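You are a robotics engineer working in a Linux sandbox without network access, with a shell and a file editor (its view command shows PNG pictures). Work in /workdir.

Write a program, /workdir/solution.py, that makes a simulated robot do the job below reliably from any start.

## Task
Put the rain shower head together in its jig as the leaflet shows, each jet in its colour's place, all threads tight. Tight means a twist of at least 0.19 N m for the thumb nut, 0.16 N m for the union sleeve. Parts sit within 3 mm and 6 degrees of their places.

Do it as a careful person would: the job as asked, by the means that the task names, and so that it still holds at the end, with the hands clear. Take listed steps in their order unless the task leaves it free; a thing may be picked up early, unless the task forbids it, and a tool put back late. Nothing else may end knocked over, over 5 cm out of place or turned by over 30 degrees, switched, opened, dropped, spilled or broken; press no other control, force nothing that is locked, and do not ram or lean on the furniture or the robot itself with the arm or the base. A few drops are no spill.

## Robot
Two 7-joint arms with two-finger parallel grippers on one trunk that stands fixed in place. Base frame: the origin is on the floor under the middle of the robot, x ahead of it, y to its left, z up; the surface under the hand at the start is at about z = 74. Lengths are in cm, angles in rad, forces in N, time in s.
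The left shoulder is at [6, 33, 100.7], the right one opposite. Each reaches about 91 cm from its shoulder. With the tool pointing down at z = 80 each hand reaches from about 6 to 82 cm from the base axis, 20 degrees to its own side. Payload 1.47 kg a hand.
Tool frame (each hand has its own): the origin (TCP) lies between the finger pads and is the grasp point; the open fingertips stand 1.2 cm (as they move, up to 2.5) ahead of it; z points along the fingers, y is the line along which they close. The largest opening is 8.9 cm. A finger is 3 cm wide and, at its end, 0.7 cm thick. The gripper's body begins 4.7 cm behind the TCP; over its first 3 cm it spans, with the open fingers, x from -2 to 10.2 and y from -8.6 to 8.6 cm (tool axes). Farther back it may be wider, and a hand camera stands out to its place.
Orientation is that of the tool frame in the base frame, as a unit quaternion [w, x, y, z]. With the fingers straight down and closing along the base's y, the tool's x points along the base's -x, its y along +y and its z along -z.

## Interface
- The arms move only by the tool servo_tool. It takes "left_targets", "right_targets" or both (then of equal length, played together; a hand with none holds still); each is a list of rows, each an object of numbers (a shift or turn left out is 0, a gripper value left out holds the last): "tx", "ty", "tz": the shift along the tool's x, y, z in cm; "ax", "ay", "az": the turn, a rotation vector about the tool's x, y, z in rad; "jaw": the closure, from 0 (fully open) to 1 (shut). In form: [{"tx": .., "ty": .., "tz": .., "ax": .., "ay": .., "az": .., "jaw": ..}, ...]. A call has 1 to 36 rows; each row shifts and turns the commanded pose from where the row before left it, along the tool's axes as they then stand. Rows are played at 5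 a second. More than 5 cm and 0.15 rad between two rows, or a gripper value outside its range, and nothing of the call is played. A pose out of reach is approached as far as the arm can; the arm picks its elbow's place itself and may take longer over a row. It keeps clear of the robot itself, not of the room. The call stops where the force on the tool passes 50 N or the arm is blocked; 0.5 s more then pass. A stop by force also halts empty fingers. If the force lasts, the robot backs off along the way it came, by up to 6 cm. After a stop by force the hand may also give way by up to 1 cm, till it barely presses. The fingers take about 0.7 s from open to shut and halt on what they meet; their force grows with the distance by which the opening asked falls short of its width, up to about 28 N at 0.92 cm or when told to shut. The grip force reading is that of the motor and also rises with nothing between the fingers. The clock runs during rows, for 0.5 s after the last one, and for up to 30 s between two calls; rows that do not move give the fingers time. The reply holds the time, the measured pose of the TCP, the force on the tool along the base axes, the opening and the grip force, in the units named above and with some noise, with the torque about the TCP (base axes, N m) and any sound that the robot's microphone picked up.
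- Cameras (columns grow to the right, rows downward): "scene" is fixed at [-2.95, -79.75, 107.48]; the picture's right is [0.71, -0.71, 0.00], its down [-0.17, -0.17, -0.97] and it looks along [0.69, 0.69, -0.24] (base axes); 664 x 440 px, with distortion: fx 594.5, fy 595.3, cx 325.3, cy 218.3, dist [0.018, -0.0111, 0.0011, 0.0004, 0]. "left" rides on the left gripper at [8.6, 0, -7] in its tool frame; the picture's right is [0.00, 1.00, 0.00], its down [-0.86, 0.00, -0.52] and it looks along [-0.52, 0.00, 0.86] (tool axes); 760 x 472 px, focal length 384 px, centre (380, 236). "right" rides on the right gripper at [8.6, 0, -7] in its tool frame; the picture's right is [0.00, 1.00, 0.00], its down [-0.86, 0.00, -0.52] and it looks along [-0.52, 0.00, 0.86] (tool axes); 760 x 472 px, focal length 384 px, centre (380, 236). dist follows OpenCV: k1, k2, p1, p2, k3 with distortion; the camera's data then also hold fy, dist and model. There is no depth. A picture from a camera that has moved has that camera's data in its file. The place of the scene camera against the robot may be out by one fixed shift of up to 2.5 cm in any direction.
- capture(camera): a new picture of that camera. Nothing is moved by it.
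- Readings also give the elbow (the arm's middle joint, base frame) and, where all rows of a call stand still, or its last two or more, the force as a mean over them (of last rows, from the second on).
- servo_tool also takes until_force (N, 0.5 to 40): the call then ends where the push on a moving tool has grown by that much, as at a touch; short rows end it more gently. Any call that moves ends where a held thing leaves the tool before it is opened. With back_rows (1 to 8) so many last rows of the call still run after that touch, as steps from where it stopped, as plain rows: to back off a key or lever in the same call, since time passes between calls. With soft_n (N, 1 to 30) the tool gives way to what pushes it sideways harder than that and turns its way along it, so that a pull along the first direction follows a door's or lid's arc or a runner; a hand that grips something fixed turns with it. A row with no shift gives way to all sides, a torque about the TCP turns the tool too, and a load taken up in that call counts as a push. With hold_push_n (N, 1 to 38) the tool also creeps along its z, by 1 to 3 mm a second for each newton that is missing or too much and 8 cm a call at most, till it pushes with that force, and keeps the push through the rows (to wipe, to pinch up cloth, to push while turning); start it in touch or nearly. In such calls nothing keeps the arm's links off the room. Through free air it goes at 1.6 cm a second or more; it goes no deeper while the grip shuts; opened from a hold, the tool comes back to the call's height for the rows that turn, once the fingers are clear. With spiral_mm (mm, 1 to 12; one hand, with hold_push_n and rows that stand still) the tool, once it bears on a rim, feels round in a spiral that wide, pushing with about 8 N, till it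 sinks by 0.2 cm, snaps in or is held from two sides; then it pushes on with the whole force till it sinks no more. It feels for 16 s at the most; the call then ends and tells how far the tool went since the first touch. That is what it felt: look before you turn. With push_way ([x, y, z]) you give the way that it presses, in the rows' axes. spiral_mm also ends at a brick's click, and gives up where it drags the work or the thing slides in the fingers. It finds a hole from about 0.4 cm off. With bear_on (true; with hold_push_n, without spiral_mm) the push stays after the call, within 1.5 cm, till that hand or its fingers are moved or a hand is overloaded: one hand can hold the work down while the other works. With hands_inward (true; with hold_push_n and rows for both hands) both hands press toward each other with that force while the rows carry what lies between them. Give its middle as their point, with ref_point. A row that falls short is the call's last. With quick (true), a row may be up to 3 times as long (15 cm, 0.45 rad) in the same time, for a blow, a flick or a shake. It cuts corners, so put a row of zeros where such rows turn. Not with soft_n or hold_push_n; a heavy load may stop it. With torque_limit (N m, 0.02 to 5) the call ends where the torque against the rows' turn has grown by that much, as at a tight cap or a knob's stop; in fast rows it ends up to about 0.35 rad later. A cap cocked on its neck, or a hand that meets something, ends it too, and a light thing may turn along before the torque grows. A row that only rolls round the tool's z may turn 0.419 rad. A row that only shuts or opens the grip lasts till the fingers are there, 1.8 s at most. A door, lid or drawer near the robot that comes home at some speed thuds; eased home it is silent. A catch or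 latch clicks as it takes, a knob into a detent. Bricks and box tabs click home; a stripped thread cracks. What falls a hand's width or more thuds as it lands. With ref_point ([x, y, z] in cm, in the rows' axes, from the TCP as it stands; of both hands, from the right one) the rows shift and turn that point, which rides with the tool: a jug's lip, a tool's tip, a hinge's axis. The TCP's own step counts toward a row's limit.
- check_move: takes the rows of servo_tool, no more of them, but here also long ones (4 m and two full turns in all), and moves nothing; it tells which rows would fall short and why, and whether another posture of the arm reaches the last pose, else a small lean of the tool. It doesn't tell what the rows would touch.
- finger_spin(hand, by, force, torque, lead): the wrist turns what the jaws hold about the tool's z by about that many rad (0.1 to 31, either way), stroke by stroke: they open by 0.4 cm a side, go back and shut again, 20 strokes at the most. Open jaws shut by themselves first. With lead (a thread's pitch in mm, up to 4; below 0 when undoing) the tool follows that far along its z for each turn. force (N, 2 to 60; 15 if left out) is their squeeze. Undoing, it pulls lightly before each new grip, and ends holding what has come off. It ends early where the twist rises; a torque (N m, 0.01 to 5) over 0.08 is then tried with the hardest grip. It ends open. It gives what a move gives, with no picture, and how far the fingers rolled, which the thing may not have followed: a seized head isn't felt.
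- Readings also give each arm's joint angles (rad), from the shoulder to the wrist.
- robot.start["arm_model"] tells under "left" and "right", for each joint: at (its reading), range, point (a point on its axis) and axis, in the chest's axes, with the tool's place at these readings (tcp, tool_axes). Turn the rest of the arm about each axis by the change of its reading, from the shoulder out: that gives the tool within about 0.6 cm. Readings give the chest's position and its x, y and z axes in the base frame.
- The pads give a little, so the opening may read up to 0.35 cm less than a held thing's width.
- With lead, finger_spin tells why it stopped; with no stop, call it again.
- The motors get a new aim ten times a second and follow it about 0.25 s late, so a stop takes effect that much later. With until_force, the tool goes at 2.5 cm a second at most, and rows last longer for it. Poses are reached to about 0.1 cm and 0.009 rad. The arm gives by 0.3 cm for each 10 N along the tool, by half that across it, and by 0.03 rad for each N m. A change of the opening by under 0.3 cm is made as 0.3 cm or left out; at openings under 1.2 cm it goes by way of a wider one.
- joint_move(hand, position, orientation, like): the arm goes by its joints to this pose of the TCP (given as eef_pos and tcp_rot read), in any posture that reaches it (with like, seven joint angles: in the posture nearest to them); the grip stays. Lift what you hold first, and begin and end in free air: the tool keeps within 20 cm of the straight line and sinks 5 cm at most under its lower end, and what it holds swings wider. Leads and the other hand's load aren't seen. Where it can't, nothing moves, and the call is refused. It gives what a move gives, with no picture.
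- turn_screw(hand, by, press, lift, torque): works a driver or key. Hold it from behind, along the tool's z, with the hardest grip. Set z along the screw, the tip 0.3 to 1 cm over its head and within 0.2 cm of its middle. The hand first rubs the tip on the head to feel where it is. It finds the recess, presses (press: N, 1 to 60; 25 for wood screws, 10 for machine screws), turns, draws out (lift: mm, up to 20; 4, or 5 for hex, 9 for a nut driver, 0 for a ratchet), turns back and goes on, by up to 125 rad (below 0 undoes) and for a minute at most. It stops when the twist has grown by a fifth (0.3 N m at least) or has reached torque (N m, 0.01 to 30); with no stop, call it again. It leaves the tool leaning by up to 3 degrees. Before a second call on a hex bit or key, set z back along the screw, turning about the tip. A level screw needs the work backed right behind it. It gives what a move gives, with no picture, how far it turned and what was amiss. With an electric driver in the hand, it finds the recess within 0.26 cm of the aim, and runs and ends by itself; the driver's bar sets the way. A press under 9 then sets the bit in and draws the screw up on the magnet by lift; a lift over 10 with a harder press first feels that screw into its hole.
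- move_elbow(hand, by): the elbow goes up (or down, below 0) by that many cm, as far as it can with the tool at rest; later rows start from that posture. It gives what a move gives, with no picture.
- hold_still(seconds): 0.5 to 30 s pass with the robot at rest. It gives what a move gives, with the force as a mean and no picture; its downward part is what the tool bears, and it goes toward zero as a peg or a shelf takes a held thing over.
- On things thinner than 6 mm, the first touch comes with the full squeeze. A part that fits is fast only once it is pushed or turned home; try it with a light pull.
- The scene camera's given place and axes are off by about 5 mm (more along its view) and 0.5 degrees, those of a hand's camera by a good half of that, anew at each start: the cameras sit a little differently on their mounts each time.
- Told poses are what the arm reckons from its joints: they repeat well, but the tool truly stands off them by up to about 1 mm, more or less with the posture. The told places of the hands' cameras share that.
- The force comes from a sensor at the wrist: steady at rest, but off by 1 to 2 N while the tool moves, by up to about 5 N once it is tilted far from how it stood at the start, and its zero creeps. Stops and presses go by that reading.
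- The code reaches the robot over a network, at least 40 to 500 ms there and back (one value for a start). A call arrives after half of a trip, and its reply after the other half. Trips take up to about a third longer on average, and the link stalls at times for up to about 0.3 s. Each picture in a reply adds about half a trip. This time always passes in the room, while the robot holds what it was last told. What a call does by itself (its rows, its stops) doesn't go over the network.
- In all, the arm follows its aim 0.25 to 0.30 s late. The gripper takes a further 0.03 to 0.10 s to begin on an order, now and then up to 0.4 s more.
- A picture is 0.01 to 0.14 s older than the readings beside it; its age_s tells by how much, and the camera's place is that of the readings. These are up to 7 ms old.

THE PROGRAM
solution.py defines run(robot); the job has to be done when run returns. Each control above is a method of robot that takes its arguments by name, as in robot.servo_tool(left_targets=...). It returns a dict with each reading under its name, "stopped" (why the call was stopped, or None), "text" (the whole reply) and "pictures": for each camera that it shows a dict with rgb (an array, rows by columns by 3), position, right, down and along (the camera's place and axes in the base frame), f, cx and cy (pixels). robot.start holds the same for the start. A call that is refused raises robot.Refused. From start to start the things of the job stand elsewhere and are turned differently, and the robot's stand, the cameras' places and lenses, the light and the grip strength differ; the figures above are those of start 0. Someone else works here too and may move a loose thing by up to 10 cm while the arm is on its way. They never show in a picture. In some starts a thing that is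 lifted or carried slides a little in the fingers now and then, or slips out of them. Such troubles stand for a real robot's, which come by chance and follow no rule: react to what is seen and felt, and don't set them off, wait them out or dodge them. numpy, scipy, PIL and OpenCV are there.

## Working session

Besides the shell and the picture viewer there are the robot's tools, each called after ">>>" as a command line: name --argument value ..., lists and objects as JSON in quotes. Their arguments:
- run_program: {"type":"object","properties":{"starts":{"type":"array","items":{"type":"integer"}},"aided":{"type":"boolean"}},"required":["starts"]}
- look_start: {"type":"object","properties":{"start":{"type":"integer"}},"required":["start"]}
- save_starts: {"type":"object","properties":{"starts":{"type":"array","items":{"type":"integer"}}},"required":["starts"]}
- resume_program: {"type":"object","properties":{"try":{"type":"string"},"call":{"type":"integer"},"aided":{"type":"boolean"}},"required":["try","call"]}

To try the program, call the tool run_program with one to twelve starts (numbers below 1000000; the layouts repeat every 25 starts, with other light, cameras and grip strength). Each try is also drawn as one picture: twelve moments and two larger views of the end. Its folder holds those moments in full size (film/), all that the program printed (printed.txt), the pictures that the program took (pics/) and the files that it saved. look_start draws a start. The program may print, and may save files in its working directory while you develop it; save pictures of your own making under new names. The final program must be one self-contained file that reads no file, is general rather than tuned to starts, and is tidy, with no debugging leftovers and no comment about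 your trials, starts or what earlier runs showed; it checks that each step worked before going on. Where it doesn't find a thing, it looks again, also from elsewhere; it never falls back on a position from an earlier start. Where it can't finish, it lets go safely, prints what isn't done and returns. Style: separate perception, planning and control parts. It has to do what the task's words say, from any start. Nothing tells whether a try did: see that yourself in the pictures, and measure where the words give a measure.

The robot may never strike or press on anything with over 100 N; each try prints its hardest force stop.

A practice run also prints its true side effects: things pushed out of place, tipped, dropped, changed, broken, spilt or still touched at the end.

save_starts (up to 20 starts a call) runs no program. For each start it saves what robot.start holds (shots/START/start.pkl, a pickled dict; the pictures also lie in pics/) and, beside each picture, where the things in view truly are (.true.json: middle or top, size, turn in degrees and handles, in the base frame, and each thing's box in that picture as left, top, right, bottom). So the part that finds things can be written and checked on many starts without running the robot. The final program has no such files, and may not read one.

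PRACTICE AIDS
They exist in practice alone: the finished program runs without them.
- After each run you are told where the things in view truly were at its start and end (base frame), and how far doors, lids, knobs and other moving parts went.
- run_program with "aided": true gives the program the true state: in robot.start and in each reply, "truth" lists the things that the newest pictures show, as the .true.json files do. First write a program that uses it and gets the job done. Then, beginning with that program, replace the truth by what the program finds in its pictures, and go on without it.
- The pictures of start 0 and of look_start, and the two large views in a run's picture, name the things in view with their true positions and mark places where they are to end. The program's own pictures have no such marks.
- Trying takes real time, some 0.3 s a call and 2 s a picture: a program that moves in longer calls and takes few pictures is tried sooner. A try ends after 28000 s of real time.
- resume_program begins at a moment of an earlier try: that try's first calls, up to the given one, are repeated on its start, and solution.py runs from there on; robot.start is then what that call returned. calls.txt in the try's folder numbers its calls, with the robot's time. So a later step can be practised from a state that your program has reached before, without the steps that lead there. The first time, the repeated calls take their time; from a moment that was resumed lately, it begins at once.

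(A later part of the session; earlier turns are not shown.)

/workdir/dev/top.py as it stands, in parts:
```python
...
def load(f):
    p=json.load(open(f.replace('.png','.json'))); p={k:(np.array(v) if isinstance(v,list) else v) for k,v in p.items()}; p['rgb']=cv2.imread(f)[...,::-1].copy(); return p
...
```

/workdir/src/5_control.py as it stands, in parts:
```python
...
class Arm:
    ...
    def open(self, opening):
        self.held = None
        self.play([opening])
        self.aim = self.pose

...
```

```bash
cd /workdir && cat > dev/yaws.py <<'E'
import sys,pickle,numpy as np
for n in sys.argv[1:]:
    D=pickle.load(open(f'/workdir/runs/{n}/dev.pkl','rb')); H={}
    for tag,T in D['views']:
        for t in T:
            if t['name'] in('thumb nut','union sleeve') and t['centre'][2]>77.3:
                k=[k for k in H if np.hypot(k[0]-t['centre'][0],k[1]-t['centre'][1])<0.5]
                k=k[0] if k else tuple(t['centre'][:2]); h=H.setdefault(k,[])
                if not h or h[-1][1:]!=(t['centre'][2],t['yaw']): h.append((tag[0],t['centre'][2],t['yaw']))
    print(n)
    for k,h in H.items():
        if len(h)>1: print('  ',k,h)
E
python3 dev/yaws.py 023_start107 023_start116 023_start124 023_start147; grep -n "RE 0" -B16 runs/023_start116/log.txt | cut -c1-150; python3 -c "
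import pickle;D=pickle.load(open('/workdir/runs/023_start116/dev.pkl','rb'));print([t for t in D['views'][-1][1] if t['name']=='thumb nut'][0])"
```

```text
023_start107
   (68.0, 13.2) [(280, 78.2, -38.0), (328, 77.6, -140.0), (959, 77.6, -146.0)]
   (68.0, 0.7) [(591, 78.2, 39.0), (824, 77.6, -139.0)]
023_start116
   (78.0, -1.7) [(312, 78.2, 29.0), (486, 77.6, -79.0), (959, 77.6, -87.0)]
   (65.5, -1.6) [(502, 78.2, 32.0), (554, 77.6, -108.0), (973, 77.6, -113.0)]
   (65.4, -14.3) [(569, 78.2, -9.0), (623, 77.6, 167.0), (844, 77.6, 168.0)]
023_start124
   (62.8, 13.9) [(470, 81.2, 143.0), (477, 80.9, 143.0)]
   (65.5, 13.4) [(486, 78.2, 143.0), (565, 77.6, 2.0), (1007, 77.6, -8.0)]
   (78.0, 0.6) [(668, 78.2, 87.0), (866, 77.6, -91.0)]
023_start147
   (60.5, 8.4) [(454, 78.2, -7.0), (540, 77.6, 176.0)]
   (73.0, -4.3) [(627, 78.2, 69.0), (706, 77.6, -108.0)]
382-  #317 537.8 tighten r n1  [77.95 -2.23 84.82] [53 28] F [ 1.1 -0.1  0.1] Tz 0.06 w 3.4 0.1 J [-0.   1.1  0.7  1.  -0.4  0.7 -0.4]   
383- SEE #318 tighten thumb nut [78.15 -1.79 77.36] tilt 0.0 yaw 0.0 score 0.83 d [-0.05 -0.02 0.46] TRUE-est [-0.15 0.09 0.09] tilt 0 yaw 29.0
384- SEE #318 tighten thumb nut [78.19 -1.78 77.50] tilt 0.0 yaw 0.0 score 0.83 d [-0.01 -0.01 0.05] TRUE-est [-0.19 0.08 -0.05] tilt 0 yaw 29.0
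385-  #319 540.8 tighten r n11 {'until_force': 5} [77.85 -2.16 80.21] [53 28] F [ 0.8 -0.2  0.1] Tz 0.04 w 3.4 0.0 J [-0.   1.2  0.7  1.1 -0.4  0.7 -0
386-  #320 544.0 tighten r n10 {'torque_limit': 0.1} [77.70 -1.72 80.30] [-6 28] F [-0.2  0.2  2.5] Tz 0.0 w 2.32 13.9 J [ 0.4  1.1  0.1  1.1 -0.5  0.
387-  #321 547.7 tighten r n10  [77.86 -2.13 80.36] [53 28] F [ 1.2 -0.2 -0.2] Tz 0.07 w 3.48 0.1 J [-0.   1.2  0.7  1.1 -0.4  0.7 -0.5]   
388-  #322 549.4 tighten r n10 {'torque_limit': 0.1} [77.86 -2.04 80.37] [45 28] F [ 0.8  1.1 -0.2] Tz 0.06 w 2.48 16.2 J [ 0.   1.1  0.6  1.1 -0.5  0
389-  #323 550.7 tighten/wrench r n1  [77.86 -2.05 80.37] [45 28] F [ 0.5  2.5 -0.1] Tz 0.05 w 2.48 27.2 J [ 0.   1.1  0.6  1.1 -0.5  0.6 -0.3]   
390-  #324 551.5 tighten/wrench r n1  [77.85 -2.04 80.37] [44 28] F [0.1 2.9 0.1] Tz 0.05 w 2.48 27.2 J [ 0.   1.1  0.6  1.1 -0.5  0.6 -0.2]   
391-  #325 552.4 tighten/wrench r n1  [77.84 -2.04 80.36] [42 28] F [ 0.7  2.5 -0.2] Tz 0.09 w 2.48 27.0 J [ 0.   1.1  0.6  1.1 -0.5  0.6 -0.2]   
392-  #326 553.2 tighten/wrench r n1  [77.84 -2.02 80.37] [41 28] F [0.5 3.5 0.1] Tz 0.08 w 2.48 27.4 J [ 0.1  1.1  0.5  1.1 -0.5  0.6 -0.1]   
393-  #327 554.0 tighten/wrench r n1  [77.84 -2.03 80.36] [39 28] F [0.9 3.  0.1] Tz 0.06 w 2.48 27.1 J [ 0.1  1.1  0.5  1.2 -0.5  0.5 -0.1]   
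394-  #328 554.8 tighten/wrench r n1  [77.84 -2.03 80.36] [38 28] F [ 0.8  2.9 -0.1] Tz 0.07 w 2.48 26.9 J [ 0.1  1.1  0.5  1.2 -0.5  0.5 -0.1]   
395-  #329 555.6 tighten/wrench r n1  [77.84 -2.02 80.36] [36 28] F [-1.7  1.3  0.6] Tz 0.09 w 2.48 26.8 J [ 0.1  1.1  0.5  1.2 -0.5  0.5 -0. ]   
396-  #330 556.4 tighten/wrench r n1  [77.84 -2.02 80.36] [35 28] F [-1.5  1.5  0.6] Tz 0.07 w 2.48 27.3 J [ 0.1  1.1  0.5  1.2 -0.5  0.5 -0. ]   
397-  #331 557.4 tighten/wrench r n1  [77.91 -2.07 80.38] [35 28] F [ 1.2 -0.4 -0.2] Tz 0.07 w 3.48 0.1 J [ 0.1  1.1  0.5  1.2 -0.5  0.5 -0. ]   
398: BORE 0.009
--
416-  #349 612.0 tighten r n10 {'torque_limit': 0.1} [77.65 -1.60 80.26] [-7 29] F [3.5 1.4 1. ] Tz 0.05 w 2.48 16.6 J [ 0.5  1.1 -0.   1.1 -0.4  0.7 
417-  #350 615.2 tighten r n10  [77.89 -2.23 80.35] [53 28] F [1.  0.  0.2] Tz 0.05 w 3.4 0.1 J [ 0.   1.1  0.6  1.1 -0.4  0.6 -0.5]   
418-  #351 618.1 tighten r n10 {'torque_limit': 0.1} [77.66 -1.60 80.32] [-7 28] F [ 2.7 -0.7  1.6] Tz 0.01 w 2.32 13.7 J [ 0.5  1.1 -0.   1.1 -0.4  0
419-  #352 621.0 tighten r n10  [77.87 -2.20 80.43] [53 28] F [ 1.  -0.2 -0.2] Tz 0.06 w 3.48 0.0 J [ 0.   1.1  0.6  1.1 -0.4  0.6 -0.5]   
420-  #353 624.3 tighten r n10 {'torque_limit': 0.1} [77.62 -1.60 80.24] [-7 28] F [0.6 0.  2.7] Tz 0.04 w 2.32 13.0 J [ 0.5  1.1 -0.   1.1 -0.4  0.7 
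421-  #354 627.2 tighten r n10  [77.85 -2.15 80.37] [53 28] F [ 1.2 -0.2  0.2] Tz 0.07 w 3.48 0.1 J [ 0.   1.1  0.6  1.1 -0.4  0.7 -0.5]   
422-  #355 630.5 tighten r n10 {'torque_limit': 0.1} [77.59 -1.66 80.25] [-2 28] F [1.7 0.1 1.1] Tz 0.03 w 2.32 12.7 J [ 0.5  1.  -0.   1.1 -0.4  0.6 
423-  #356 632.3 tighten/wrench r n1  [77.59 -1.67 80.25] [-1 28] F [1.3 1.8 0.3] Tz 0.03 w 2.32 27.0 J [ 0.5  1.  -0.   1.1 -0.4  0.6  0.8]   
424-  #357 633.1 tighten/wrench r n1  [77.59 -1.65 80.25] [-3 28] F [0.7 2.2 0.4] Tz 0.07 w 2.32 26.9 J [ 0.5  1.  -0.   1.1 -0.4  0.6  0.8]   
425-  #358 634.0 tighten/wrench r n1  [77.60 -1.65 80.25] [-4 28] F [1.3 2.9 0.5] Tz 0.05 w 2.32 27.1 J [ 0.5  1.  -0.   1.1 -0.4  0.6  0.8]   
426-  #359 634.8 tighten/wrench r n1  [77.60 -1.63 80.25] [-6 28] F [0.3 3.2 0. ] Tz 0.03 w 2.32 26.7 J [ 0.5  1.  -0.   1.1 -0.4  0.6  0.8]   
427-  #360 635.6 tighten/wrench r n1  [77.64 -1.66 80.25] [-7 28] F [1.5 3.  0.3] Tz 0.05 w 2.32 27.1 J [ 0.5  1.1 -0.1  1.1 -0.4  0.6  0.9]   
428-  #361 636.4 tighten/wrench r n1  [77.66 -1.66 80.24] [-8 28] F [3.1 2.7 0.4] Tz 0.04 w 2.32 26.9 J [ 0.5  1.1 -0.1  1.1 -0.4  0.7  0.9]   
429-  #362 637.2 tighten/wrench r n1  [77.66 -1.65 80.24] [-10  28] F [3.3 2.8 0. ] Tz 0.07 w 2.32 26.9 J [ 0.5  1.1 -0.1  1.  -0.4  0.7  0.9]   
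430-  #363 638.0 tighten/wrench r n1  [77.66 -1.65 80.24] [-11  28] F [3.1 3.2 0.2] Tz 0.06 w 2.32 27.5 J [ 0.5  1.1 -0.1  1.  -0.4  0.7  0.9]   
431-  #364 639.9 tighten/wrench r n1  [77.67 -1.66 80.23] [-11  28] F [ 0.9 -0.2  0.2] Tz 0.01 w 3.44 0.1 J [ 0.5  1.1 -0.1  1.  -0.4  0.7  0.9]   
432: BORE 0.046
433-  #365 642.7 tighten r n11  [77.72 -2.24 80.37] [53 28] F [0.8 0.  0. ] Tz 0.04 w 3.44 0.1 J [ 0.   1.1  0.6  1.1 -0.3  0.6 -0.5]   
434-  #366 645.5 tighten r n10 {'torque_limit': 0.1} [77.68 -1.71 80.28] [-7 28] F [ 2.4 -1.1  1.2] Tz 0.0 w 2.48 16.6 J [ 0.5  1.  -0.1  1.1 -0.3  0.
435-  #367 648.3 tighten r n10  [77.81 -2.15 80.36] [54 28] F [ 0.8  0.6 -0.2] Tz 0.03 w 3.4 0.1 J [ 0.   1.1  0.6  1.1 -0.3  0.6 -0.5]   
436-  #368 650.3 tighten r n10 {'torque_limit': 0.1} [77.80 -2.13 80.31] [43 28] F [0.5 0.1 0.2] Tz 0.06 w 2.32 13.1 J [ 0.1  1.1  0.5  1.1 -0.3  0.6 
437-  #369 651.3 tighten/wrench r n1  [77.80 -2.13 80.31] [43 28] F [ 1.   0.  -0.2] Tz 0.07 w 2.32 27.0 J [ 0.1  1.1  0.5  1.1 -0.3  0.6 -0.3]   
438-  #370 652.1 tighten/wrench r n1  [77.79 -2.12 80.31] [42 28] F [1.2 0.3 0.3] Tz 0.07 w 2.32 27.1 J [ 0.1  1.1  0.4  1.1 -0.3  0.5 -0.3]   
439-  #371 652.9 tighten/wrench r n1  [77.79 -2.11 80.31] [41 28] F [-1.2  0.3  0. ] Tz 0.08 w 2.32 26.9 J [ 0.1  1.1  0.4  1.2 -0.3  0.5 -0.2]   
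440-  #372 653.7 tighten/wrench r n1  [77.79 -2.10 80.31] [39 28] F [-2.   0.8 -0.3] Tz 0.07 w 2.32 26.7 J [ 0.1  1.1  0.4  1.2 -0.3  0.5 -0.2]   
441-  #373 654.5 tighten/wrench r n1  [77.78 -2.11 80.28] [37 28] F [ 0.5  0.2 -0.1] Tz 0.08 w 2.32 26.4 J [ 0.1  1.   0.4  1.2 -0.3  0.5 -0.2]   
442-  #374 655.3 tighten/wrench r n1  [77.77 -2.10 80.28] [37 28] F [-1.7  0.9 -0.2] Tz 0.07 w 2.32 27.2 J [ 0.1  1.   0.4  1.2 -0.3  0.5 -0.1]   
443-  #375 656.2 tighten/wrench r n1  [77.77 -2.10 80.28] [35 28] F [-1.5  0.4 -0.2] Tz 0.08 w 2.32 27.6 J [ 0.2  1.   0.4  1.2 -0.3  0.5 -0.1]   
444-  #376 657.0 tighten/wrench r n1  [77.76 -2.08 80.28] [33 28] F [ 0.7  0.8 -0.2] Tz 0.05 w 2.32 26.5 J [ 0.2  1.   0.3  1.2 -0.3  0.5 -0.1]   
445-  #377 658.0 tighten/wrench r n1  [77.79 -2.13 80.29] [33 28] F [ 1.   0.1 -0.4] Tz 0.04 w 3.44 0.0 J [ 0.2  1.   0.3  1.2 -0.3  0.5 -0.1]   
446: BORE 0.038
--
448-  #379 662.9 tighten r n10 {'torque_limit': 0.1} [77.63 -1.66 80.28] [-7 28] F [-0.2  0.1  2.9] Tz 0.02 w 2.48 16.9 J [ 0.5  1.1 -0.1  1.1 -0.3  0
449-  #380 665.7 tighten r n10  [77.84 -2.18 80.28] [53 28] F [ 0.6 -0.4 -0.5] Tz 0.06 w 3.4 0.1 J [ 0.   1.1  0.5  1.1 -0.3  0.6 -0.5]   
450-  #381 668.6 tighten r n10 {'torque_limit': 0.1} [77.61 -1.65 80.36] [-6 28] F [2.4 1.3 2.7] Tz 0.0 w 2.32 14.0 J [ 0.5  1.  -0.1  1.1 -0.3  0.6  
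451-  #382 671.5 tighten r n10  [77.84 -2.07 80.36] [54 28] F [ 1.1  0.3 -0.2] Tz 0.04 w 3.48 0.1 J [ 0.   1.1  0.6  1.1 -0.3  0.6 -0.5]   
452-  #383 674.3 tighten r n10 {'torque_limit': 0.1} [77.65 -1.66 80.33] [-7 28] F [1.6 2.7 2.7] Tz 0.04 w 2.32 12.4 J [ 0.5  1.  -0.1  1.1 -0.3  0.6 
453-  #384 677.1 tighten r n10  [77.91 -2.26 80.38] [53 28] F [ 0.9  0.7 -0.4] Tz 0.03 w 3.48 0.2 J [ 0.1  1.1  0.5  1.1 -0.3  0.6 -0.5]   
454-  #385 678.2 tighten r n10 {'torque_limit': 0.1} [77.85 -2.20 80.36] [53 28] F [ 1.1 -0.2  0. ] Tz 0.06 w 2.48 13.7 J [ 0.1  1.1  0.5  1.1 -0.3  0
455-  #386 679.0 tighten/wrench r n1  [77.85 -2.20 80.36] [53 28] F [ 1.  -0.2 -0.2] Tz 0.06 w 2.48 27.0 J [ 0.1  1.1  0.5  1.1 -0.3  0.6 -0.5]   
456-  #387 679.8 tighten/wrench r n1  [77.84 -2.19 80.36] [52 28] F [ 1.  -0.3  0.1] Tz 0.07 w 2.48 26.5 J [ 0.1  1.1  0.5  1.1 -0.3  0.6 -0.5]   
457-  #388 680.6 tighten/wrench r n1  [77.82 -2.18 80.36] [51 28] F [ 1.   0.  -0.2] Tz 0.06 w 2.48 27.2 J [ 0.1  1.1  0.5  1.1 -0.3  0.6 -0.5]   
458-  #389 681.5 tighten/wrench r n1  [77.81 -2.17 80.36] [49 28] F [ 1.2 -0.3 -0.3] Tz 0.08 w 2.48 26.6 J [ 0.1  1.1  0.5  1.1 -0.3  0.6 -0.4]   
459-  #390 682.3 tighten/wrench r n1  [77.80 -2.16 80.36] [48 28] F [ 1.1  0.6 -0.3] Tz 0.08 w 2.48 26.9 J [ 0.1  1.1  0.5  1.1 -0.3  0.6 -0.4]   
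460-  #391 683.1 tighten/wrench r n1  [77.78 -2.17 80.36] [46 28] F [ 0.7  0.2 -0.6] Tz 0.06 w 2.48 26.0 J [ 0.1  1.1  0.5  1.1 -0.3  0.6 -0.4]   
461-  #392 683.9 tighten/wrench r n1  [77.76 -2.16 80.36] [45 28] F [ 1.1 -0.2 -0.4] Tz 0.08 w 2.48 27.1 J [ 0.1  1.1  0.5  1.1 -0.3  0.6 -0.3]   
462-  #393 684.7 tighten/wrench r n1  [77.76 -2.15 80.36] [44 28] F [-1.2  0.   0. ] Tz 0.09 w 2.48 27.2 J [ 0.1  1.1  0.4  1.1 -0.3  0.5 -0.3]   
463-  #394 685.7 tighten/wrench r n1  [77.80 -2.18 80.39] [44 28] F [ 0.7 -0.3 -0.6] Tz 0.05 w 3.48 0.1 J [ 0.1  1.1  0.4  1.1 -0.3  0.5 -0.3]   
464: BORE 0.032
--
486-  #416 748.5 tighten r n10 {'torque_limit': 0.1} [77.66 -1.67 80.27] [-6 28] F [0.9 0.4 2.1] Tz -0.02 w 2.32 12.4 J [ 0.5  1.1 -0.1  1.1 -0.3  0.6
487-  #417 751.5 tighten r n10  [77.91 -2.21 80.39] [54 28] F [ 0.8  0.1 -0.4] Tz 0.04 w 3.48 0.1 J [ 0.1  1.1  0.5  1.1 -0.3  0.6 -0.5]   
488-  #418 754.7 tighten r n10 {'torque_limit': 0.1} [77.66 -1.65 80.18] [-7 28] F [0.6 0.3 2.5] Tz 0.01 w 2.32 12.8 J [ 0.5  1.1 -0.1  1.1 -0.3  0.6 
489-  #419 757.9 tighten r n10  [77.90 -2.23 80.32] [54 28] F [ 0.8 -0.4 -0.1] Tz 0.06 w 3.48 0.0 J [ 0.1  1.1  0.5  1.1 -0.2  0.6 -0.5]   
490-  #420 761.5 tighten r n10 {'torque_limit': 0.1} [77.68 -1.61 80.29] [-6 28] F [ 3.5 -0.2  1.7] Tz 0.01 w 2.32 13.0 J [ 0.6  1.1 -0.2  1.1 -0.2  0
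491-  #421 764.3 tighten r n10  [77.87 -2.15 80.42] [54 28] F [ 0.8  0.2 -0.3] Tz 0.05 w 3.48 0.1 J [ 0.1  1.1  0.5  1.1 -0.2  0.6 -0.6]   
492-  #422 766.9 tighten r n10 {'torque_limit': 0.1} [77.69 -1.88 80.20] [20 28] F [1.6 1.6 0.5] Tz 0.0 w 2.32 12.9 J [ 0.3  1.   0.1  1.2 -0.3  0.5  
493-  #423 768.7 tighten/wrench r n1  [77.69 -1.88 80.20] [20 28] F [-0.5  0.8 -0.4] Tz 0.0 w 2.32 26.4 J [ 0.3  1.   0.1  1.2 -0.3  0.5  0.2]   
494-  #424 769.5 tighten/wrench r n1  [77.72 -1.89 80.20] [19 28] F [-2.1  0.  -0.2] Tz 0.06 w 2.32 26.5 J [ 0.3  1.   0.1  1.2 -0.3  0.5  0.3]   
495-  #425 771.1 tighten/wrench r n1  [77.72 -1.88 80.20] [17 28] F [ 0.1  0.2 -0.2] Tz 0.05 w 2.32 27.2 J [ 0.3  1.   0.1  1.2 -0.3  0.5  0.3]   
496-  #426 771.9 tighten/wrench r n1  [77.72 -1.87 80.21] [16 28] F [ 0.4  0.1 -2.1] Tz 0.07 w 2.32 27.5 J [ 0.4  1.   0.1  1.2 -0.3  0.5  0.3]   
497-  #427 772.7 tighten/wrench r n1  [77.79 -1.89 80.22] [14 28] F [ 0.5 -0.1 -2.8] Tz 0.03 w 2.32 26.4 J [ 0.4  1.   0.1  1.2 -0.3  0.5  0.4]   
498-  #428 773.5 tighten/wrench r n1  [77.77 -1.86 80.22] [13 28] F [-0.2 -0.9 -2.8] Tz 0.06 w 2.32 27.1 J [ 0.4  1.   0.1  1.2 -0.3  0.5  0.4]   
499-  #429 774.3 tighten/wrench r n1  [77.80 -1.88 80.23] [11 28] F [ 0.8  0.1 -2.8] Tz 0.04 w 2.32 27.2 J [ 0.4  1.   0.   1.2 -0.3  0.5  0.4]   
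500-  #430 775.1 tighten/wrench r n1  [77.77 -1.84 80.22] [10 28] F [ 0.2 -0.3 -2.6] Tz 0.04 w 2.32 27.2 J [ 0.4  1.   0.   1.2 -0.3  0.5  0.5]   
501-  #431 776.9 tighten/wrench r n1  [77.73 -1.93 80.24] [10 28] F [0.6 0.3 0.2] Tz -0.01 w 3.44 0.1 J [ 0.4  1.   0.   1.2 -0.3  0.5  0.5]   
502: BORE 0.08
--
510-  #439 799.2 tighten r n10 {'torque_limit': 0.1} [77.69 -1.69 80.21] [-7 28] F [0.7 1.3 2.2] Tz 0.0 w 2.32 13.2 J [ 0.5  1.1 -0.1  1.1 -0.2  0.6  
511-  #440 802.0 tighten r n10  [77.88 -2.14 80.40] [53 28] F [ 0.6  0.4 -0.1] Tz 0.03 w 3.48 0.0 J [ 0.1  1.1  0.5  1.1 -0.2  0.6 -0.5]   
512-  #441 805.2 tighten r n10 {'torque_limit': 0.1} [77.68 -1.71 80.13] [-7 28] F [0.2 0.8 1.6] Tz 0.03 w 2.32 12.7 J [ 0.6  1.1 -0.2  1.1 -0.2  0.6 
513-  #442 808.2 tighten r n10  [77.87 -2.28 80.33] [53 28] F [ 0.8  0.5 -0.8] Tz 0.02 w 3.48 0.0 J [ 0.1  1.1  0.5  1.1 -0.3  0.6 -0.5]   
514-  #443 811.0 tighten r n10 {'torque_limit': 0.1} [77.73 -1.69 80.26] [-7 28] F [3.3 1.4 0.8] Tz 0.0 w 2.32 12.9 J [ 0.5  1.1 -0.1  1.1 -0.3  0.6  
515-  #444 813.9 tighten r n10  [77.92 -2.16 80.39] [53 28] F [ 0.9 -0.4 -0.7] Tz 0.07 w 3.48 0.0 J [ 0.1  1.1  0.5  1.1 -0.2  0.6 -0.6]   
516-  #445 815.9 tighten r n10 {'torque_limit': 0.1} [77.82 -2.06 80.18] [37 28] F [0.7 0.  0.1] Tz 0.04 w 2.32 13.3 J [ 0.2  1.   0.3  1.2 -0.2  0.5 
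517-  #446 817.2 tighten/wrench r n1  [77.82 -2.06 80.18] [38 28] F [ 0.6  0.1 -0.1] Tz 0.03 w 2.32 26.8 J [ 0.2  1.   0.3  1.2 -0.2  0.5 -0.2]   
518-  #447 818.0 tighten/wrench r n1  [77.82 -2.05 80.18] [36 28] F [ 0.8  0.7 -0.6] Tz 0.06 w 2.32 27.7 J [ 0.2  1.   0.3  1.2 -0.2  0.5 -0.2]   
519-  #448 818.8 tighten/wrench r n1  [77.81 -2.04 80.18] [35 28] F [ 0.9  0.2 -0.4] Tz 0.03 w 2.32 26.5 J [ 0.2  1.   0.3  1.2 -0.2  0.5 -0.1]   
520-  #449 819.6 tighten/wrench r n1  [77.80 -2.03 80.18] [33 28] F [ 0.9  0.5 -0.5] Tz 0.06 w 2.32 26.8 J [ 0.2  1.   0.3  1.2 -0.2  0.5 -0.1]   
521-  #450 820.4 tighten/wrench r n1  [77.79 -2.02 80.18] [32 28] F [ 1.   0.2 -0.8] Tz 0.04 w 2.32 26.9 J [ 0.2  1.   0.3  1.2 -0.2  0.5 -0.1]   
522-  #451 821.2 tighten/wrench r n1  [77.79 -2.01 80.17] [31 28] F [ 0.4  0.2 -0.3] Tz 0.03 w 2.32 27.2 J [ 0.2  1.   0.3  1.2 -0.2  0.5 -0. ]   
523-  #452 822.1 tighten/wrench r n1  [77.79 -2.00 80.18] [29 28] F [ 0.8  0.4 -0.5] Tz 0.01 w 2.32 27.5 J [ 0.2  1.   0.2  1.2 -0.2  0.5  0. ]   
524-  #453 822.9 tighten/wrench r n1  [77.78 -1.99 80.18] [28 28] F [ 0.8  0.4 -0.4] Tz 0.02 w 2.32 27.0 J [ 0.3  1.   0.2  1.2 -0.2  0.5  0. ]   
525-  #454 823.9 tighten/wrench r n1  [77.78 -1.99 80.18] [28 28] F [ 0.5  0.3 -0.4] Tz 0.01 w 3.44 0.1 J [ 0.3  1.   0.2  1.2 -0.2  0.5  0. ]   
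526: BORE 0.051
527-  #455 825.7 tighten r n6  [77.86 -2.22 80.46] [53 28] F [ 0.6  0.5 -0.6] Tz 0.03 w 3.44 0.1 J [ 0.1  1.1  0.5  1.1 -0.2  0.6 -0.6]   
528-  #456 828.5 tighten r n10 {'torque_limit': 0.1} [77.62 -1.65 80.20] [-7 28] F [-0.7  0.3  2.5] Tz 0.02 w 2.48 16.1 J [ 0.6  1.1 -0.2  1.1 -0.2  0
529-  #457 831.3 tighten r n10  [77.87 -2.17 80.44] [53 28] F [ 0.8  0.4 -0.3] Tz 0.04 w 3.4 0.0 J [ 0.1  1.1  0.5  1.1 -0.2  0.6 -0.6]   
530-  #458 834.6 tighten r n10 {'torque_limit': 0.1} [77.65 -1.78 80.18] [ 6 28] F [2.  1.5 0.5] Tz 0.0 w 2.32 13.2 J [ 0.5  1.  -0.1  1.2 -0.2  0.5  
531-  #459 835.4 tighten/wrench r n1  [77.65 -1.78 80.18] [ 6 28] F [1.3 0.7 0.5] Tz 0.02 w 2.32 27.4 J [ 0.5  1.  -0.1  1.2 -0.2  0.5  0.5]   
< truncated lines 123-347 >
... r n15 {'torque_limit': 0.1} [77.96 -14.41 80.13] [ 2 20] F [ 1.8  0.1 -1.4] Tz 0.01 w 2.32 13.8 J [ 0.3  0.9 -0.1  1.3 -0.1 
850-  #751 1357.7 tighten/wrench r n1  [77.96 -14.41 80.13] [ 2 20] F [ 1.1  0.1 -1.3] Tz 0.02 w 2.32 27.4 J [ 0.3  0.9 -0.1  1.3 -0.1  0.6  0.3]   
851-  #752 1358.5 tighten/wrench r n1  [77.96 -14.41 80.13] [ 1 20] F [ 0.8  0.1 -1.3] Tz 0.07 w 2.32 26.9 J [ 0.3  0.9 -0.1  1.3 -0.1  0.6  0.3]   
852-  #753 1359.4 tighten/wrench r n1  [77.96 -14.40 80.13] [-1 20] F [ 0.5 -0.2 -1.1] Tz 0.05 w 2.32 27.3 J [ 0.3  0.9 -0.1  1.3 -0.1  0.6  0.3]   
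853-  #754 1360.2 tighten/wrench r n1  [77.96 -14.39 80.13] [-2 20] F [ 0.8 -0.2 -1.2] Tz 0.07 w 2.32 26.7 J [ 0.3  0.9 -0.1  1.3 -0.   0.6  0.4]   
854-  #755 1361.0 tighten/wrench r n1  [77.96 -14.39 80.13] [-3 20] F [ 0.8  0.2 -1. ] Tz 0.06 w 2.32 26.3 J [ 0.4  0.9 -0.1  1.3 -0.   0.6  0.4]   
855-  #756 1361.8 tighten/wrench r n1  [77.96 -14.38 80.13] [-5 20] F [ 0.5  0.  -1.1] Tz 0.05 w 2.32 27.4 J [ 0.4  0.9 -0.1  1.3 -0.   0.6  0.4]   
856-  #757 1362.6 tighten/wrench r n1  [77.96 -14.38 80.13] [-6 20] F [ 0.7 -0.4 -0.7] Tz 0.07 w 2.32 26.9 J [ 0.4  0.9 -0.1  1.3 -0.   0.6  0.5]   
857-  #758 1363.4 tighten/wrench r n1  [77.96 -14.37 80.13] [-8 20] F [ 0.9 -0.5 -0.5] Tz 0.06 w 2.32 26.9 J [ 0.4  0.9 -0.2  1.2 -0.   0.6  0.5]   
858-  #759 1364.4 tighten/wrench r n1  [77.96 -14.37 80.13] [-8 20] F [ 1.2 -0.2 -0.7] Tz 0.04 w 3.44 0.1 J [ 0.4  0.9 -0.2  1.2 -0.   0.6  0.5]   
859: BORE 0.03
860-  #760 1367.4 tighten r n12  [78.07 -14.71 80.24] [64 20] F [ 1.6 -0.2 -1.2] Tz 0.09 w 3.44 0.0 J [-0.   1.1  0.4  1.  -0.1  0.9 -1. ]   
861-  #761 1368.5 tighten r n15 {'torque_limit': 0.1} [78.11 -14.61 80.24] [64 20] F [ 1.3  0.  -1.4] Tz 0.09 w 2.48 16.5 J [-0.   1.1  0.4  1.  -0.1 
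862-  #762 1369.8 tighten/wrench r n1  [78.11 -14.61 80.24] [64 20] F [ 1.2  0.1 -1.4] Tz 0.09 w 2.48 27.4 J [-0.   1.1  0.4  1.  -0.1  0.9 -0.9]   
863-  #763 1370.7 tighten/wrench r n1  [78.10 -14.61 80.24] [63 20] F [ 1.5 -0.2 -1.3] Tz 0.1 w 2.48 27.4 J [-0.   1.1  0.4  1.  -0.1  0.9 -0.9]   
864-  #764 1371.5 tighten/wrench r n1  [78.10 -14.60 80.24] [62 20] F [ 1.3 -0.1 -1.3] Tz 0.1 w 2.48 27.1 J [-0.   1.   0.4  1.1 -0.1  0.9 -0.9]   
865-  #765 1372.3 tighten/wrench r n1  [78.09 -14.60 80.24] [60 20] F [ 1.6 -0.2 -1.1] Tz 0.09 w 2.48 26.8 J [-0.   1.   0.4  1.1 -0.1  0.8 -0.9]   
866-  #766 1373.1 tighten/wrench r n1  [78.09 -14.60 80.24] [59 20] F [ 1.4 -0.5 -1.2] Tz 0.1 w 2.48 27.2 J [-0.   1.   0.4  1.1 -0.1  0.8 -0.8]   
867-  #767 1373.9 tighten/wrench r n1  [78.09 -14.60 80.24] [57 20] F [ 1.  -0.6 -1.2] Tz 0.09 w 2.48 27.4 J [-0.   1.   0.4  1.1 -0.1  0.8 -0.8]   
868-  #768 1374.7 tighten/wrench r n1  [78.08 -14.59 80.24] [56 20] F [ 1.8 -0.1 -1. ] Tz 0.09 w 2.48 27.5 J [-0.   1.   0.4  1.1 -0.1  0.8 -0.8]   
869-  #769 1375.5 tighten/wrench r n1  [78.08 -14.59 80.24] [55 20] F [ 0.7  0.  -1. ] Tz 0.08 w 2.48 27.4 J [-0.   1.   0.4  1.1 -0.1  0.8 -0.8]   
870-  #770 1376.6 tighten/wrench r n1  [78.08 -14.60 80.24] [54 20] F [ 0.8  0.  -1. ] Tz 0.06 w 3.4 0.1 J [-0.   1.   0.4  1.1 -0.1  0.8 -0.8]   
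871: BORE 0.042
872-  #771 1378.0 tighten r n4  [77.99 -14.59 80.26] [64 20] F [ 1.  -0.4 -0.9] Tz 0.08 w 3.4 0.0 J [-0.   1.1  0.4  1.  -0.1  0.9 -0.9]   
873-  #772 1381.8 tighten r n15 {'torque_limit': 0.1} [78.00 -14.26 80.22] [-35  20] F [ 2.3 -3.4  1.1] Tz 0.05 w 2.32 12.1 J [ 0.5  1.  -0.3  1.  -0.
874-  #773 1385.6 tighten r n15  [78.14 -14.61 80.11] [65 20] F [ 1.4 -0.3 -0.9] Tz 0.1 w 3.48 0.1 J [-0.   1.1  0.4  1.  -0.1  0.9 -1. ]   
875-  #774 1388.6 tighten r n15 {'torque_limit': 0.1} [77.97 -14.50 80.26] [22 20] F [ 2.4 -0.3 -1. ] Tz 0.04 w 2.32 13.8 J [ 0.2  0.9  0.1  1.3 -0.1 
876-  #775 1389.6 tighten/wrench r n1  [77.97 -14.50 80.27] [22 20] F [ 1.2 -0.2 -0.9] Tz 0.05 w 2.32 27.0 J [ 0.2  0.9  0.1  1.3 -0.1  0.6 -0.1]   
877-  #776 1390.4 tighten/wrench r n1  [77.97 -14.49 80.26] [21 20] F [ 1.4 -0.4 -1. ] Tz 0.08 w 2.32 27.2 J [ 0.2  0.9  0.1  1.3 -0.1  0.6 -0.1]   
878-  #777 1391.2 tighten/wrench r n1  [77.97 -14.49 80.26] [19 20] F [ 1.4 -0.3 -1. ] Tz 0.07 w 2.32 27.3 J [ 0.2  0.9  0.1  1.3 -0.1  0.6 -0.1]   
879-  #778 1392.0 tighten/wrench r n1  [77.97 -14.48 80.26] [18 20] F [ 1.2 -0.3 -1. ] Tz 0.08 w 2.32 27.2 J [ 0.2  0.9  0.1  1.3 -0.1  0.6 -0. ]   
880-  #779 1392.8 tighten/wrench r n1  [77.96 -14.48 80.26] [16 20] F [ 0.6 -0.3 -1. ] Tz 0.07 w 2.32 27.5 J [ 0.2  0.9  0.1  1.3 -0.1  0.6 -0. ]   
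881-  #780 1393.6 tighten/wrench r n1  [77.96 -14.47 80.26] [15 20] F [ 0.8 -0.1 -0.8] Tz 0.05 w 2.32 26.9 J [ 0.2  0.9  0.   1.3 -0.1  0.6  0. ]   
882-  #781 1394.4 tighten/wrench r n1  [77.96 -14.47 80.26] [13 20] F [ 0.7 -0.5 -1. ] Tz 0.08 w 2.32 26.8 J [ 0.2  0.9  0.   1.3 -0.1  0.6  0.1]   
883-  #782 1395.2 tighten/wrench r n1  [77.96 -14.46 80.26] [12 20] F [ 1.2 -0.2 -1.1] Tz 0.06 w 2.32 26.8 J [ 0.2  0.9  0.   1.3 -0.1  0.6  0.1]   
884-  #783 1396.3 tighten/wrench r n1  [77.96 -14.45 80.27] [12 20] F [ 0.7 -0.2 -1.3] Tz 0.05 w 3.44 0.1 J [ 0.2  0.9  0.   1.3 -0.1  0.6  0.1]   
885: BORE 0.032
886-  #784 1398.7 tighten r n9  [78.01 -14.62 80.21] [65 20] F [ 0.9 -0.2 -1.6] Tz 0.06 w 3.44 0.1 J [-0.   1.1  0.4  1.  -0.1  0.9 -0.9]   
887-  #785 1402.7 tighten r n15 {'torque_limit': 0.1} [78.03 -14.36 80.25] [-18  20] F [ 1.6 -0.4 -0.3] Tz 0.03 w 2.32 12.4 J [ 0.4  1.  -0.2  1.2 -0.
888-  #786 1403.7 tighten/wrench r n1  [78.03 -14.36 80.25] [-18  20] F [ 1.2 -0.4 -0.6] Tz 0.03 w 2.32 27.2 J [ 0.4  1.  -0.2  1.2 -0.   0.7  0.7]   
889-  #787 1404.5 tighten/wrench r n1  [78.03 -14.35 80.25] [-19  20] F [ 0.6  0.  -0.4] Tz 0.05 w 2.32 27.1 J [ 0.4  1.  -0.2  1.2 -0.   0.7  0.7]   
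890-  #788 1405.3 tighten/wrench r n1  [78.03 -14.35 80.25] [-21  20] F [ 0.2 -0.4 -0.6] Tz 0.05 w 2.32 27.2 J [ 0.5  1.  -0.2  1.2 -0.   0.7  0.7]   
891-  #789 1406.1 tighten/wrench r n1  [78.04 -14.35 80.25] [-22  20] F [ 0.4 -0.5 -0.8] Tz 0.05 w 2.32 27.1 J [ 0.5  1.  -0.3  1.2 -0.   0.8  0.8]   
892-  #790 1406.9 tighten/wrench r n1  [78.04 -14.34 80.25] [-24  20] F [ 0.7 -0.7 -0.7] Tz 0.06 w 2.32 27.2 J [ 0.5  1.  -0.3  1.1 -0.   0.8  0.8]   
893-  #791 1407.8 tighten/wrench r n1  [78.04 -14.34 80.25] [-25  20] F [-0.3 -1.1 -0.6] Tz 0.08 w 2.32 27.4 J [ 0.5  1.  -0.3  1.1 -0.   0.8  0.8]   
894-  #792 1408.6 tighten/wrench r n1  [78.04 -14.33 80.25] [-27  20] F [ 0.9 -0.2 -0.6] Tz 0.05 w 2.32 27.1 J [ 0.5  1.  -0.3  1.1 -0.   0.8  0.8]   
895-  #793 1409.4 tighten/wrench r n1  [78.04 -14.33 80.25] [-28  20] F [ 0.6 -0.6 -1. ] Tz 0.07 w 2.32 27.0 J [ 0.5  1.  -0.3  1.1 -0.   0.8  0.9]   
896-  #794 1410.4 tighten/wrench r n1  [78.05 -14.33 80.26] [-28  20] F [ 0.8 -0.6 -1. ] Tz 0.05 w 3.44 0.1 J [ 0.5  1.  -0.3  1.1 -0.   0.8  0.9]   
897: BORE 0.031
--
905-  #802 1442.9 tighten r n15 {'torque_limit': 0.1} [78.07 -14.33 80.18] [-36  20] F [-1.  -3.4  1.9] Tz 0.05 w 2.32 13.4 J [ 0.5  1.1 -0.3  1.  -0.
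906-  #803 1447.1 tighten r n15  [78.18 -14.52 80.10] [64 20] F [ 0.7 -0.4 -1.2] Tz 0.07 w 3.48 0.1 J [-0.   1.1  0.4  1.  -0.1  0.9 -0.9]   
907-  #804 1451.7 tighten r n15 {'torque_limit': 0.1} [77.96 -14.25 80.03] [-35  20] F [-1.3 -3.1  0.7] Tz 0.06 w 2.48 16.8 J [ 0.5  1.1 -0.3  1.  -0.
908-  #805 1455.8 tighten r n15  [78.11 -14.56 80.15] [64 20] F [ 0.8 -0.2 -1.4] Tz 0.07 w 3.4 0.2 J [-0.   1.1  0.4  1.  -0.1  0.9 -1. ]   
909-  #806 1459.8 tighten r n15 {'torque_limit': 0.1} [78.06 -14.31 80.08] [-36  21] F [-1.5 -3.8  1.8] Tz -0.03 w 2.36 13.6 J [ 0.5  1.1 -0.3  1.  -0
910-  #807 1464.0 tighten r n15  [78.23 -14.54 80.15] [65 20] F [ 1.1 -0.2 -1.4] Tz 0.08 w 3.48 0.0 J [-0.   1.1  0.4  1.  -0.1  0.9 -0.9]   
911-  #808 1466.5 tighten r n15 {'torque_limit': 0.1} [78.09 -14.52 80.13] [36 20] F [-0.3 -1.   0.2] Tz 0.05 w 2.32 12.7 J [ 0.1  0.9  0.2  1.2 -0.1 
912-  #809 1467.4 tighten/wrench r n1  [78.09 -14.52 80.13] [36 20] F [ 1.  -0.4 -1. ] Tz 0.09 w 2.32 27.1 J [ 0.1  0.9  0.2  1.2 -0.1  0.6 -0.4]   
913-  #810 1468.2 tighten/wrench r n1  [78.09 -14.52 80.13] [34 20] F [ 0.9 -0.2 -1. ] Tz 0.07 w 2.32 26.7 J [ 0.1  0.9  0.2  1.3 -0.1  0.6 -0.4]   
914-  #811 1469.0 tighten/wrench r n1  [78.09 -14.52 80.13] [33 20] F [ 0.7 -0.4 -1.3] Tz 0.08 w 2.32 26.7 J [ 0.1  0.9  0.2  1.3 -0.1  0.6 -0.4]   
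915-  #812 1469.9 tighten/wrench r n1  [78.08 -14.51 80.13] [31 20] F [ 0.7 -1.1 -1.2] Tz 0.07 w 2.32 26.8 J [ 0.1  0.9  0.2  1.3 -0.1  0.6 -0.3]   
916-  #813 1470.9 tighten/wrench r n1  [78.08 -14.51 80.13] [30 20] F [ 0.8 -0.6 -1.2] Tz 0.1 w 2.32 26.7 J [ 0.1  0.9  0.2  1.3 -0.1  0.6 -0.3]   
917-  #814 1471.7 tighten/wrench r n1  [78.08 -14.51 80.13] [29 20] F [ 0.9 -0.2 -1. ] Tz 0.08 w 2.32 27.5 J [ 0.1  0.9  0.2  1.3 -0.1  0.6 -0.3]   
918-  #815 1472.5 tighten/wrench r n1  [78.08 -14.50 80.13] [27 20] F [ 1.4 -1.1 -1.3] Tz 0.09 w 2.32 27.5 J [ 0.1  0.9  0.2  1.3 -0.1  0.6 -0.2]   
919-  #816 1473.3 tighten/wrench r n1  [78.08 -14.50 80.13] [26 20] F [ 1.3 -0.5 -1.3] Tz 0.08 w 2.32 26.9 J [ 0.1  0.9  0.1  1.3 -0.1  0.6 -0.2]   
920-  #817 1474.3 tighten/wrench r n1  [78.08 -14.50 80.13] [25 20] F [ 0.9 -0.4 -1.1] Tz 0.07 w 3.44 0.1 J [ 0.1  0.9  0.1  1.3 -0.1  0.6 -0.2]   
921: BORE 0.03
922-  #818 1476.4 tighten r n7  [78.07 -14.64 80.32] [65 20] F [ 1.2 -0.4 -0.9] Tz 0.1 w 3.44 0.0 J [-0.   1.1  0.4  1.  -0.1  0.9 -1. ]   
923-  #819 1479.4 tighten r n15 {'torque_limit': 0.1} [77.94 -14.54 80.18] [20 20] F [ 2.5  0.  -0.9] Tz -0.09 w 2.32 12.6 J [ 0.2  0.9  0.1  1.3 -0.1
924-  #820 1480.2 tighten/wrench r n1  [77.94 -14.54 80.18] [19 20] F [ 2.4 -0.4 -0.9] Tz -0.12 w 2.32 27.0 J [ 0.2  0.9  0.1  1.3 -0.1  0.6 -0.1]   
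925-  #821 1481.0 tighten/wrench r n1  [77.94 -14.53 80.19] [18 20] F [ 1.2 -0.9 -0.7] Tz 0.13 w 2.32 26.6 J [ 0.2  0.9  0.1  1.3 -0.1  0.6 -0.1]   
926-  #822 1481.8 tighten/wrench r n1  [77.95 -14.52 80.18] [17 20] F [ 1.1 -0.5 -0.8] Tz 0.27 w 2.32 26.6 J [ 0.2  0.9  0.1  1.3 -0.1  0.6 -0. ]   
927-  #823 1482.7 tighten/wrench r n1  [77.96 -14.52 80.18] [16 20] F [ 1.2 -0.8 -1. ] Tz 0.34 w 2.32 26.8 J [ 0.2  0.9  0.1  1.3 -0.1  0.6 -0. ]   
928-  #824 1483.7 tighten/wrench r n1  [77.95 -14.51 80.18] [16 20] F [ 0.7 -0.5 -1.3] Tz 0.07 w 3.44 0.1 J [ 0.2  0.9  0.1  1.3 -0.1  0.6  0. ]   
929: BORE 0.271
--
1020-  #906 1653.3 tighten r n20  [71.96 -8.17 82.96] [90 12] F [ 0.7 -0.5 -1.3] Tz 0.06 w 4.36 0.0 J [-0.1  1.1  0.8  1.  -0.6  1.2 -1. ]   
1021-  #907 1658.2 tighten r n20 {'torque_limit': 0.1} [71.92 -7.99 82.88] [-50  12] F [ 1.2 -3.5  1.5] Tz 0.06 w 3.48 16.8 J [ 0.3  1.   0.3  1.  -0.
1022-  #908 1663.1 tighten r n20  [71.91 -8.18 82.90] [91 12] F [ 0.6 -0.3 -1.5] Tz 0.06 w 4.44 0.1 J [-0.1  1.1  0.8  1.  -0.6  1.2 -1. ]   
1023-  #909 1668.3 tighten r n20 {'torque_limit': 0.1} [71.86 -7.95 82.87] [-50  12] F [-0.5 -0.4  0.6] Tz 0.01 w 3.48 16.4 J [ 0.3  1.   0.2  1.  -0.
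1024-  #910 1673.1 tighten r n20  [71.92 -8.22 82.97] [91 12] F [ 0.9 -0.4 -1.6] Tz 0.05 w 4.4 0.0 J [-0.1  1.1  0.8  1.  -0.6  1.2 -1. ]   
1025-  #911 1678.3 tighten r n20 {'torque_limit': 0.1} [71.90 -8.00 82.95] [-50  12] F [-0.1 -1.2  2.2] Tz 0.07 w 3.4 15.9 J [ 0.3  1.   0.3  1.  -0.5
1026-  #912 1683.1 tighten r n20  [71.94 -8.22 82.89] [90 12] F [ 1.1 -0.7 -1.8] Tz 0.06 w 4.44 0.0 J [-0.1  1.1  0.8  1.  -0.6  1.2 -1. ]   
1027-  #913 1688.3 tighten r n20 {'torque_limit': 0.1} [71.92 -8.00 83.00] [-50  12] F [0.7 0.1 1.7] Tz 0.06 w 3.48 17.0 J [ 0.3  1.   0.2  1.  -0.4  
1028-  #914 1693.1 tighten r n20  [71.98 -8.22 83.00] [90 12] F [ 1.3 -0.9 -1.6] Tz 0.08 w 4.44 0.1 J [-0.1  1.1  0.8  1.  -0.6  1.2 -1. ]   
1029-  #915 1698.7 tighten r n20 {'torque_limit': 0.1} [71.78 -7.84 82.77] [-49  12] F [-4.3 -0.7  0.8] Tz 0.2 w 3.44 15.4 J [ 0.3  1.   0.3  1.  -0.5
1030-  #916 1704.5 tighten r n20  [71.92 -8.29 82.86] [91 12] F [ 1.1 -0.9 -1.7] Tz 0.06 w 4.36 0.1 J [-0.1  1.1  0.8  1.  -0.6  1.2 -1. ]   
1031-  #917 1706.4 tighten r n20 {'torque_limit': 0.1} [71.92 -8.21 82.93] [74 12] F [ 0.  -0.2 -1.3] Tz 0.07 w 3.4 17.8 J [-0.1  1.   0.8  1.2 -0.6  
1032-  #918 1707.2 tighten/wrench r n1  [71.93 -8.21 82.94] [74 12] F [-1.8 -1.6 -0.6] Tz 0.09 w 3.4 26.8 J [-0.1  1.   0.8  1.2 -0.6  1.1 -0.7]   
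1033-  #919 1708.8 tighten/wrench r n1  [71.92 -8.19 82.93] [73 12] F [ 1.6 -2.6 -1.2] Tz 0.55 w 3.4 27.0 J [-0.1  1.   0.8  1.2 -0.6  1.1 -0.7]   
1034-  #920 1709.7 tighten/wrench r n1  [71.90 -8.16 82.91] [72 12] F [ 4.2 -1.6 -1.3] Tz 0.52 w 3.4 27.7 J [-0.1  1.   0.8  1.2 -0.6  1.  -0.7]   
1035-  #921 1710.7 tighten/wrench r n1  [71.89 -8.07 82.98] [71 12] F [ 0.9 -0.7 -1.6] Tz 0.07 w 4.44 0.0 J [-0.1  1.   0.8  1.2 -0.6  1.  -0.7]   
1036: BORE 0.483
--
1059- SEE #940 confirm inlet filter [72.18 -8.05 83.34] tilt 0.0 yaw 0.3 score 0.89 d [0.04 0.00 0.00] TRUE-est [-0.28 0.05 -0.14] tilt 0 yaw -173.0
1060-inlet filter: fitted
1061-  #941 1746.1 travel/retire r n14  [59.08 -56.00 89.59] [-20   0] F [ 1.  -0.8 -1.4] Tz 0.03 w 2.76 0.1 J [-0.8  0.5  0.5  1.7 -0.2  1.1  0.1]   
1062-  #942 1750.1 travel l n17  [77.26 -1.26 84.34] [-44  36] F [-1.1 -0.4 -0.9] Tz 0.1 w 3.48 0.0 J [ 0.5  0.9 -0.1  1.2  0.6  0.4 -0.8]   
1063-  #943 1750.9  l n1  [77.28 -1.27 84.30] [-44  36] F [-1.  -0.4 -0.9] Tz 0.09 w 3.48 0.0 J [ 0.5  0.9 -0.1  1.2  0.6  0.4 -0.8]   
1064- SEE #944  thumb nut [78.19 -1.79 76.90] tilt 0.0 yaw -0.0 score 0.84 d [-0.00 -0.01 0.00] TRUE-est [-0.19 0.09 -0.05] tilt 0 yaw -79.0
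1065-  #945 1753.9  l n11 {'until_force': 5} [77.47 -1.15 80.08] [-44  36] F [-0.8 -0.7 -1. ] Tz 0.1 w 3.48 0.1 J [ 0.4  1.  -0.   1.2  0.6  0.4 -0.8]
1066-  #946 1755.3  l n2  [77.49 -1.14 80.08] [-43  36] F [-0.4 -0.3 -0.9] Tz 0.09 w 2.44 28.1 J [ 0.4  1.  -0.   1.2  0.6  0.4 -0.8]   
1067-  #947 1756.1  l n1  [77.50 -1.13 80.08] [-44  36] F [-1.  -0.5 -0.9] Tz 0.12 w 2.44 27.7 J [ 0.4  1.  -0.   1.2  0.6  0.4 -0.8]   
1068-  #948 1756.9  l n1  [77.51 -1.11 80.08] [-46  36] F [-0.7 -0.2 -1. ] Tz 0.13 w 2.44 27.9 J [ 0.4  1.   0.   1.2  0.6  0.4 -0.9]   
1069-  #949 1757.7  l n1  [77.52 -1.10 80.08] [-47  36] F [-0.9 -0.4 -1.2] Tz 0.12 w 2.44 28.0 J [ 0.4  1.   0.   1.2  0.6  0.4 -0.9]   
1070-  #950 1758.5  l n1  [77.53 -1.09 80.06] [-48  36] F [-1.1 -0.7 -1.3] Tz 0.13 w 2.44 28.1 J [ 0.4  1.   0.   1.2  0.6  0.4 -0.9]   
1071-  #951 1759.3  l n1  [77.55 -1.08 80.06] [-49  36] F [-0.8 -0.5 -1. ] Tz 0.13 w 2.44 27.9 J [ 0.4  1.   0.   1.2  0.6  0.4 -0.9]   
1072-  #952 1760.1  l n1  [77.56 -1.06 80.06] [-50  36] F [-0.7 -1.  -0.5] Tz 0.12 w 2.44 27.4 J [ 0.4  1.   0.1  1.2  0.6  0.4 -0.9]   
1073-  #953 1761.0  l n1  [77.58 -1.05 80.06] [-51  36] F [-0.7 -1.  -0.4] Tz 0.14 w 2.44 28.1 J [ 0.4  1.   0.1  1.2  0.6  0.5 -1. ]   
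1074-  #954 1762.0  l n1  [77.57 -1.05 80.04] [-51  36] F [-0.9 -0.6 -0.8] Tz 0.1 w 3.44 0.0 J [ 0.4  1.   0.1  1.2  0.6  0.5 -1. ]   
1075:RE 0 .01=.02 .04=.03 .05=.02 .07=.03 .09=.03 .11=.02 .13=.04
{'name': 'thumb nut', 'centre': [78.0, -1.7, 77.6], 'size': [2.5, 2.5, 1.5], 'yaw': -87.0, 'tilt': 0, 'foot_top_z': [76.9, 78.4]}
```

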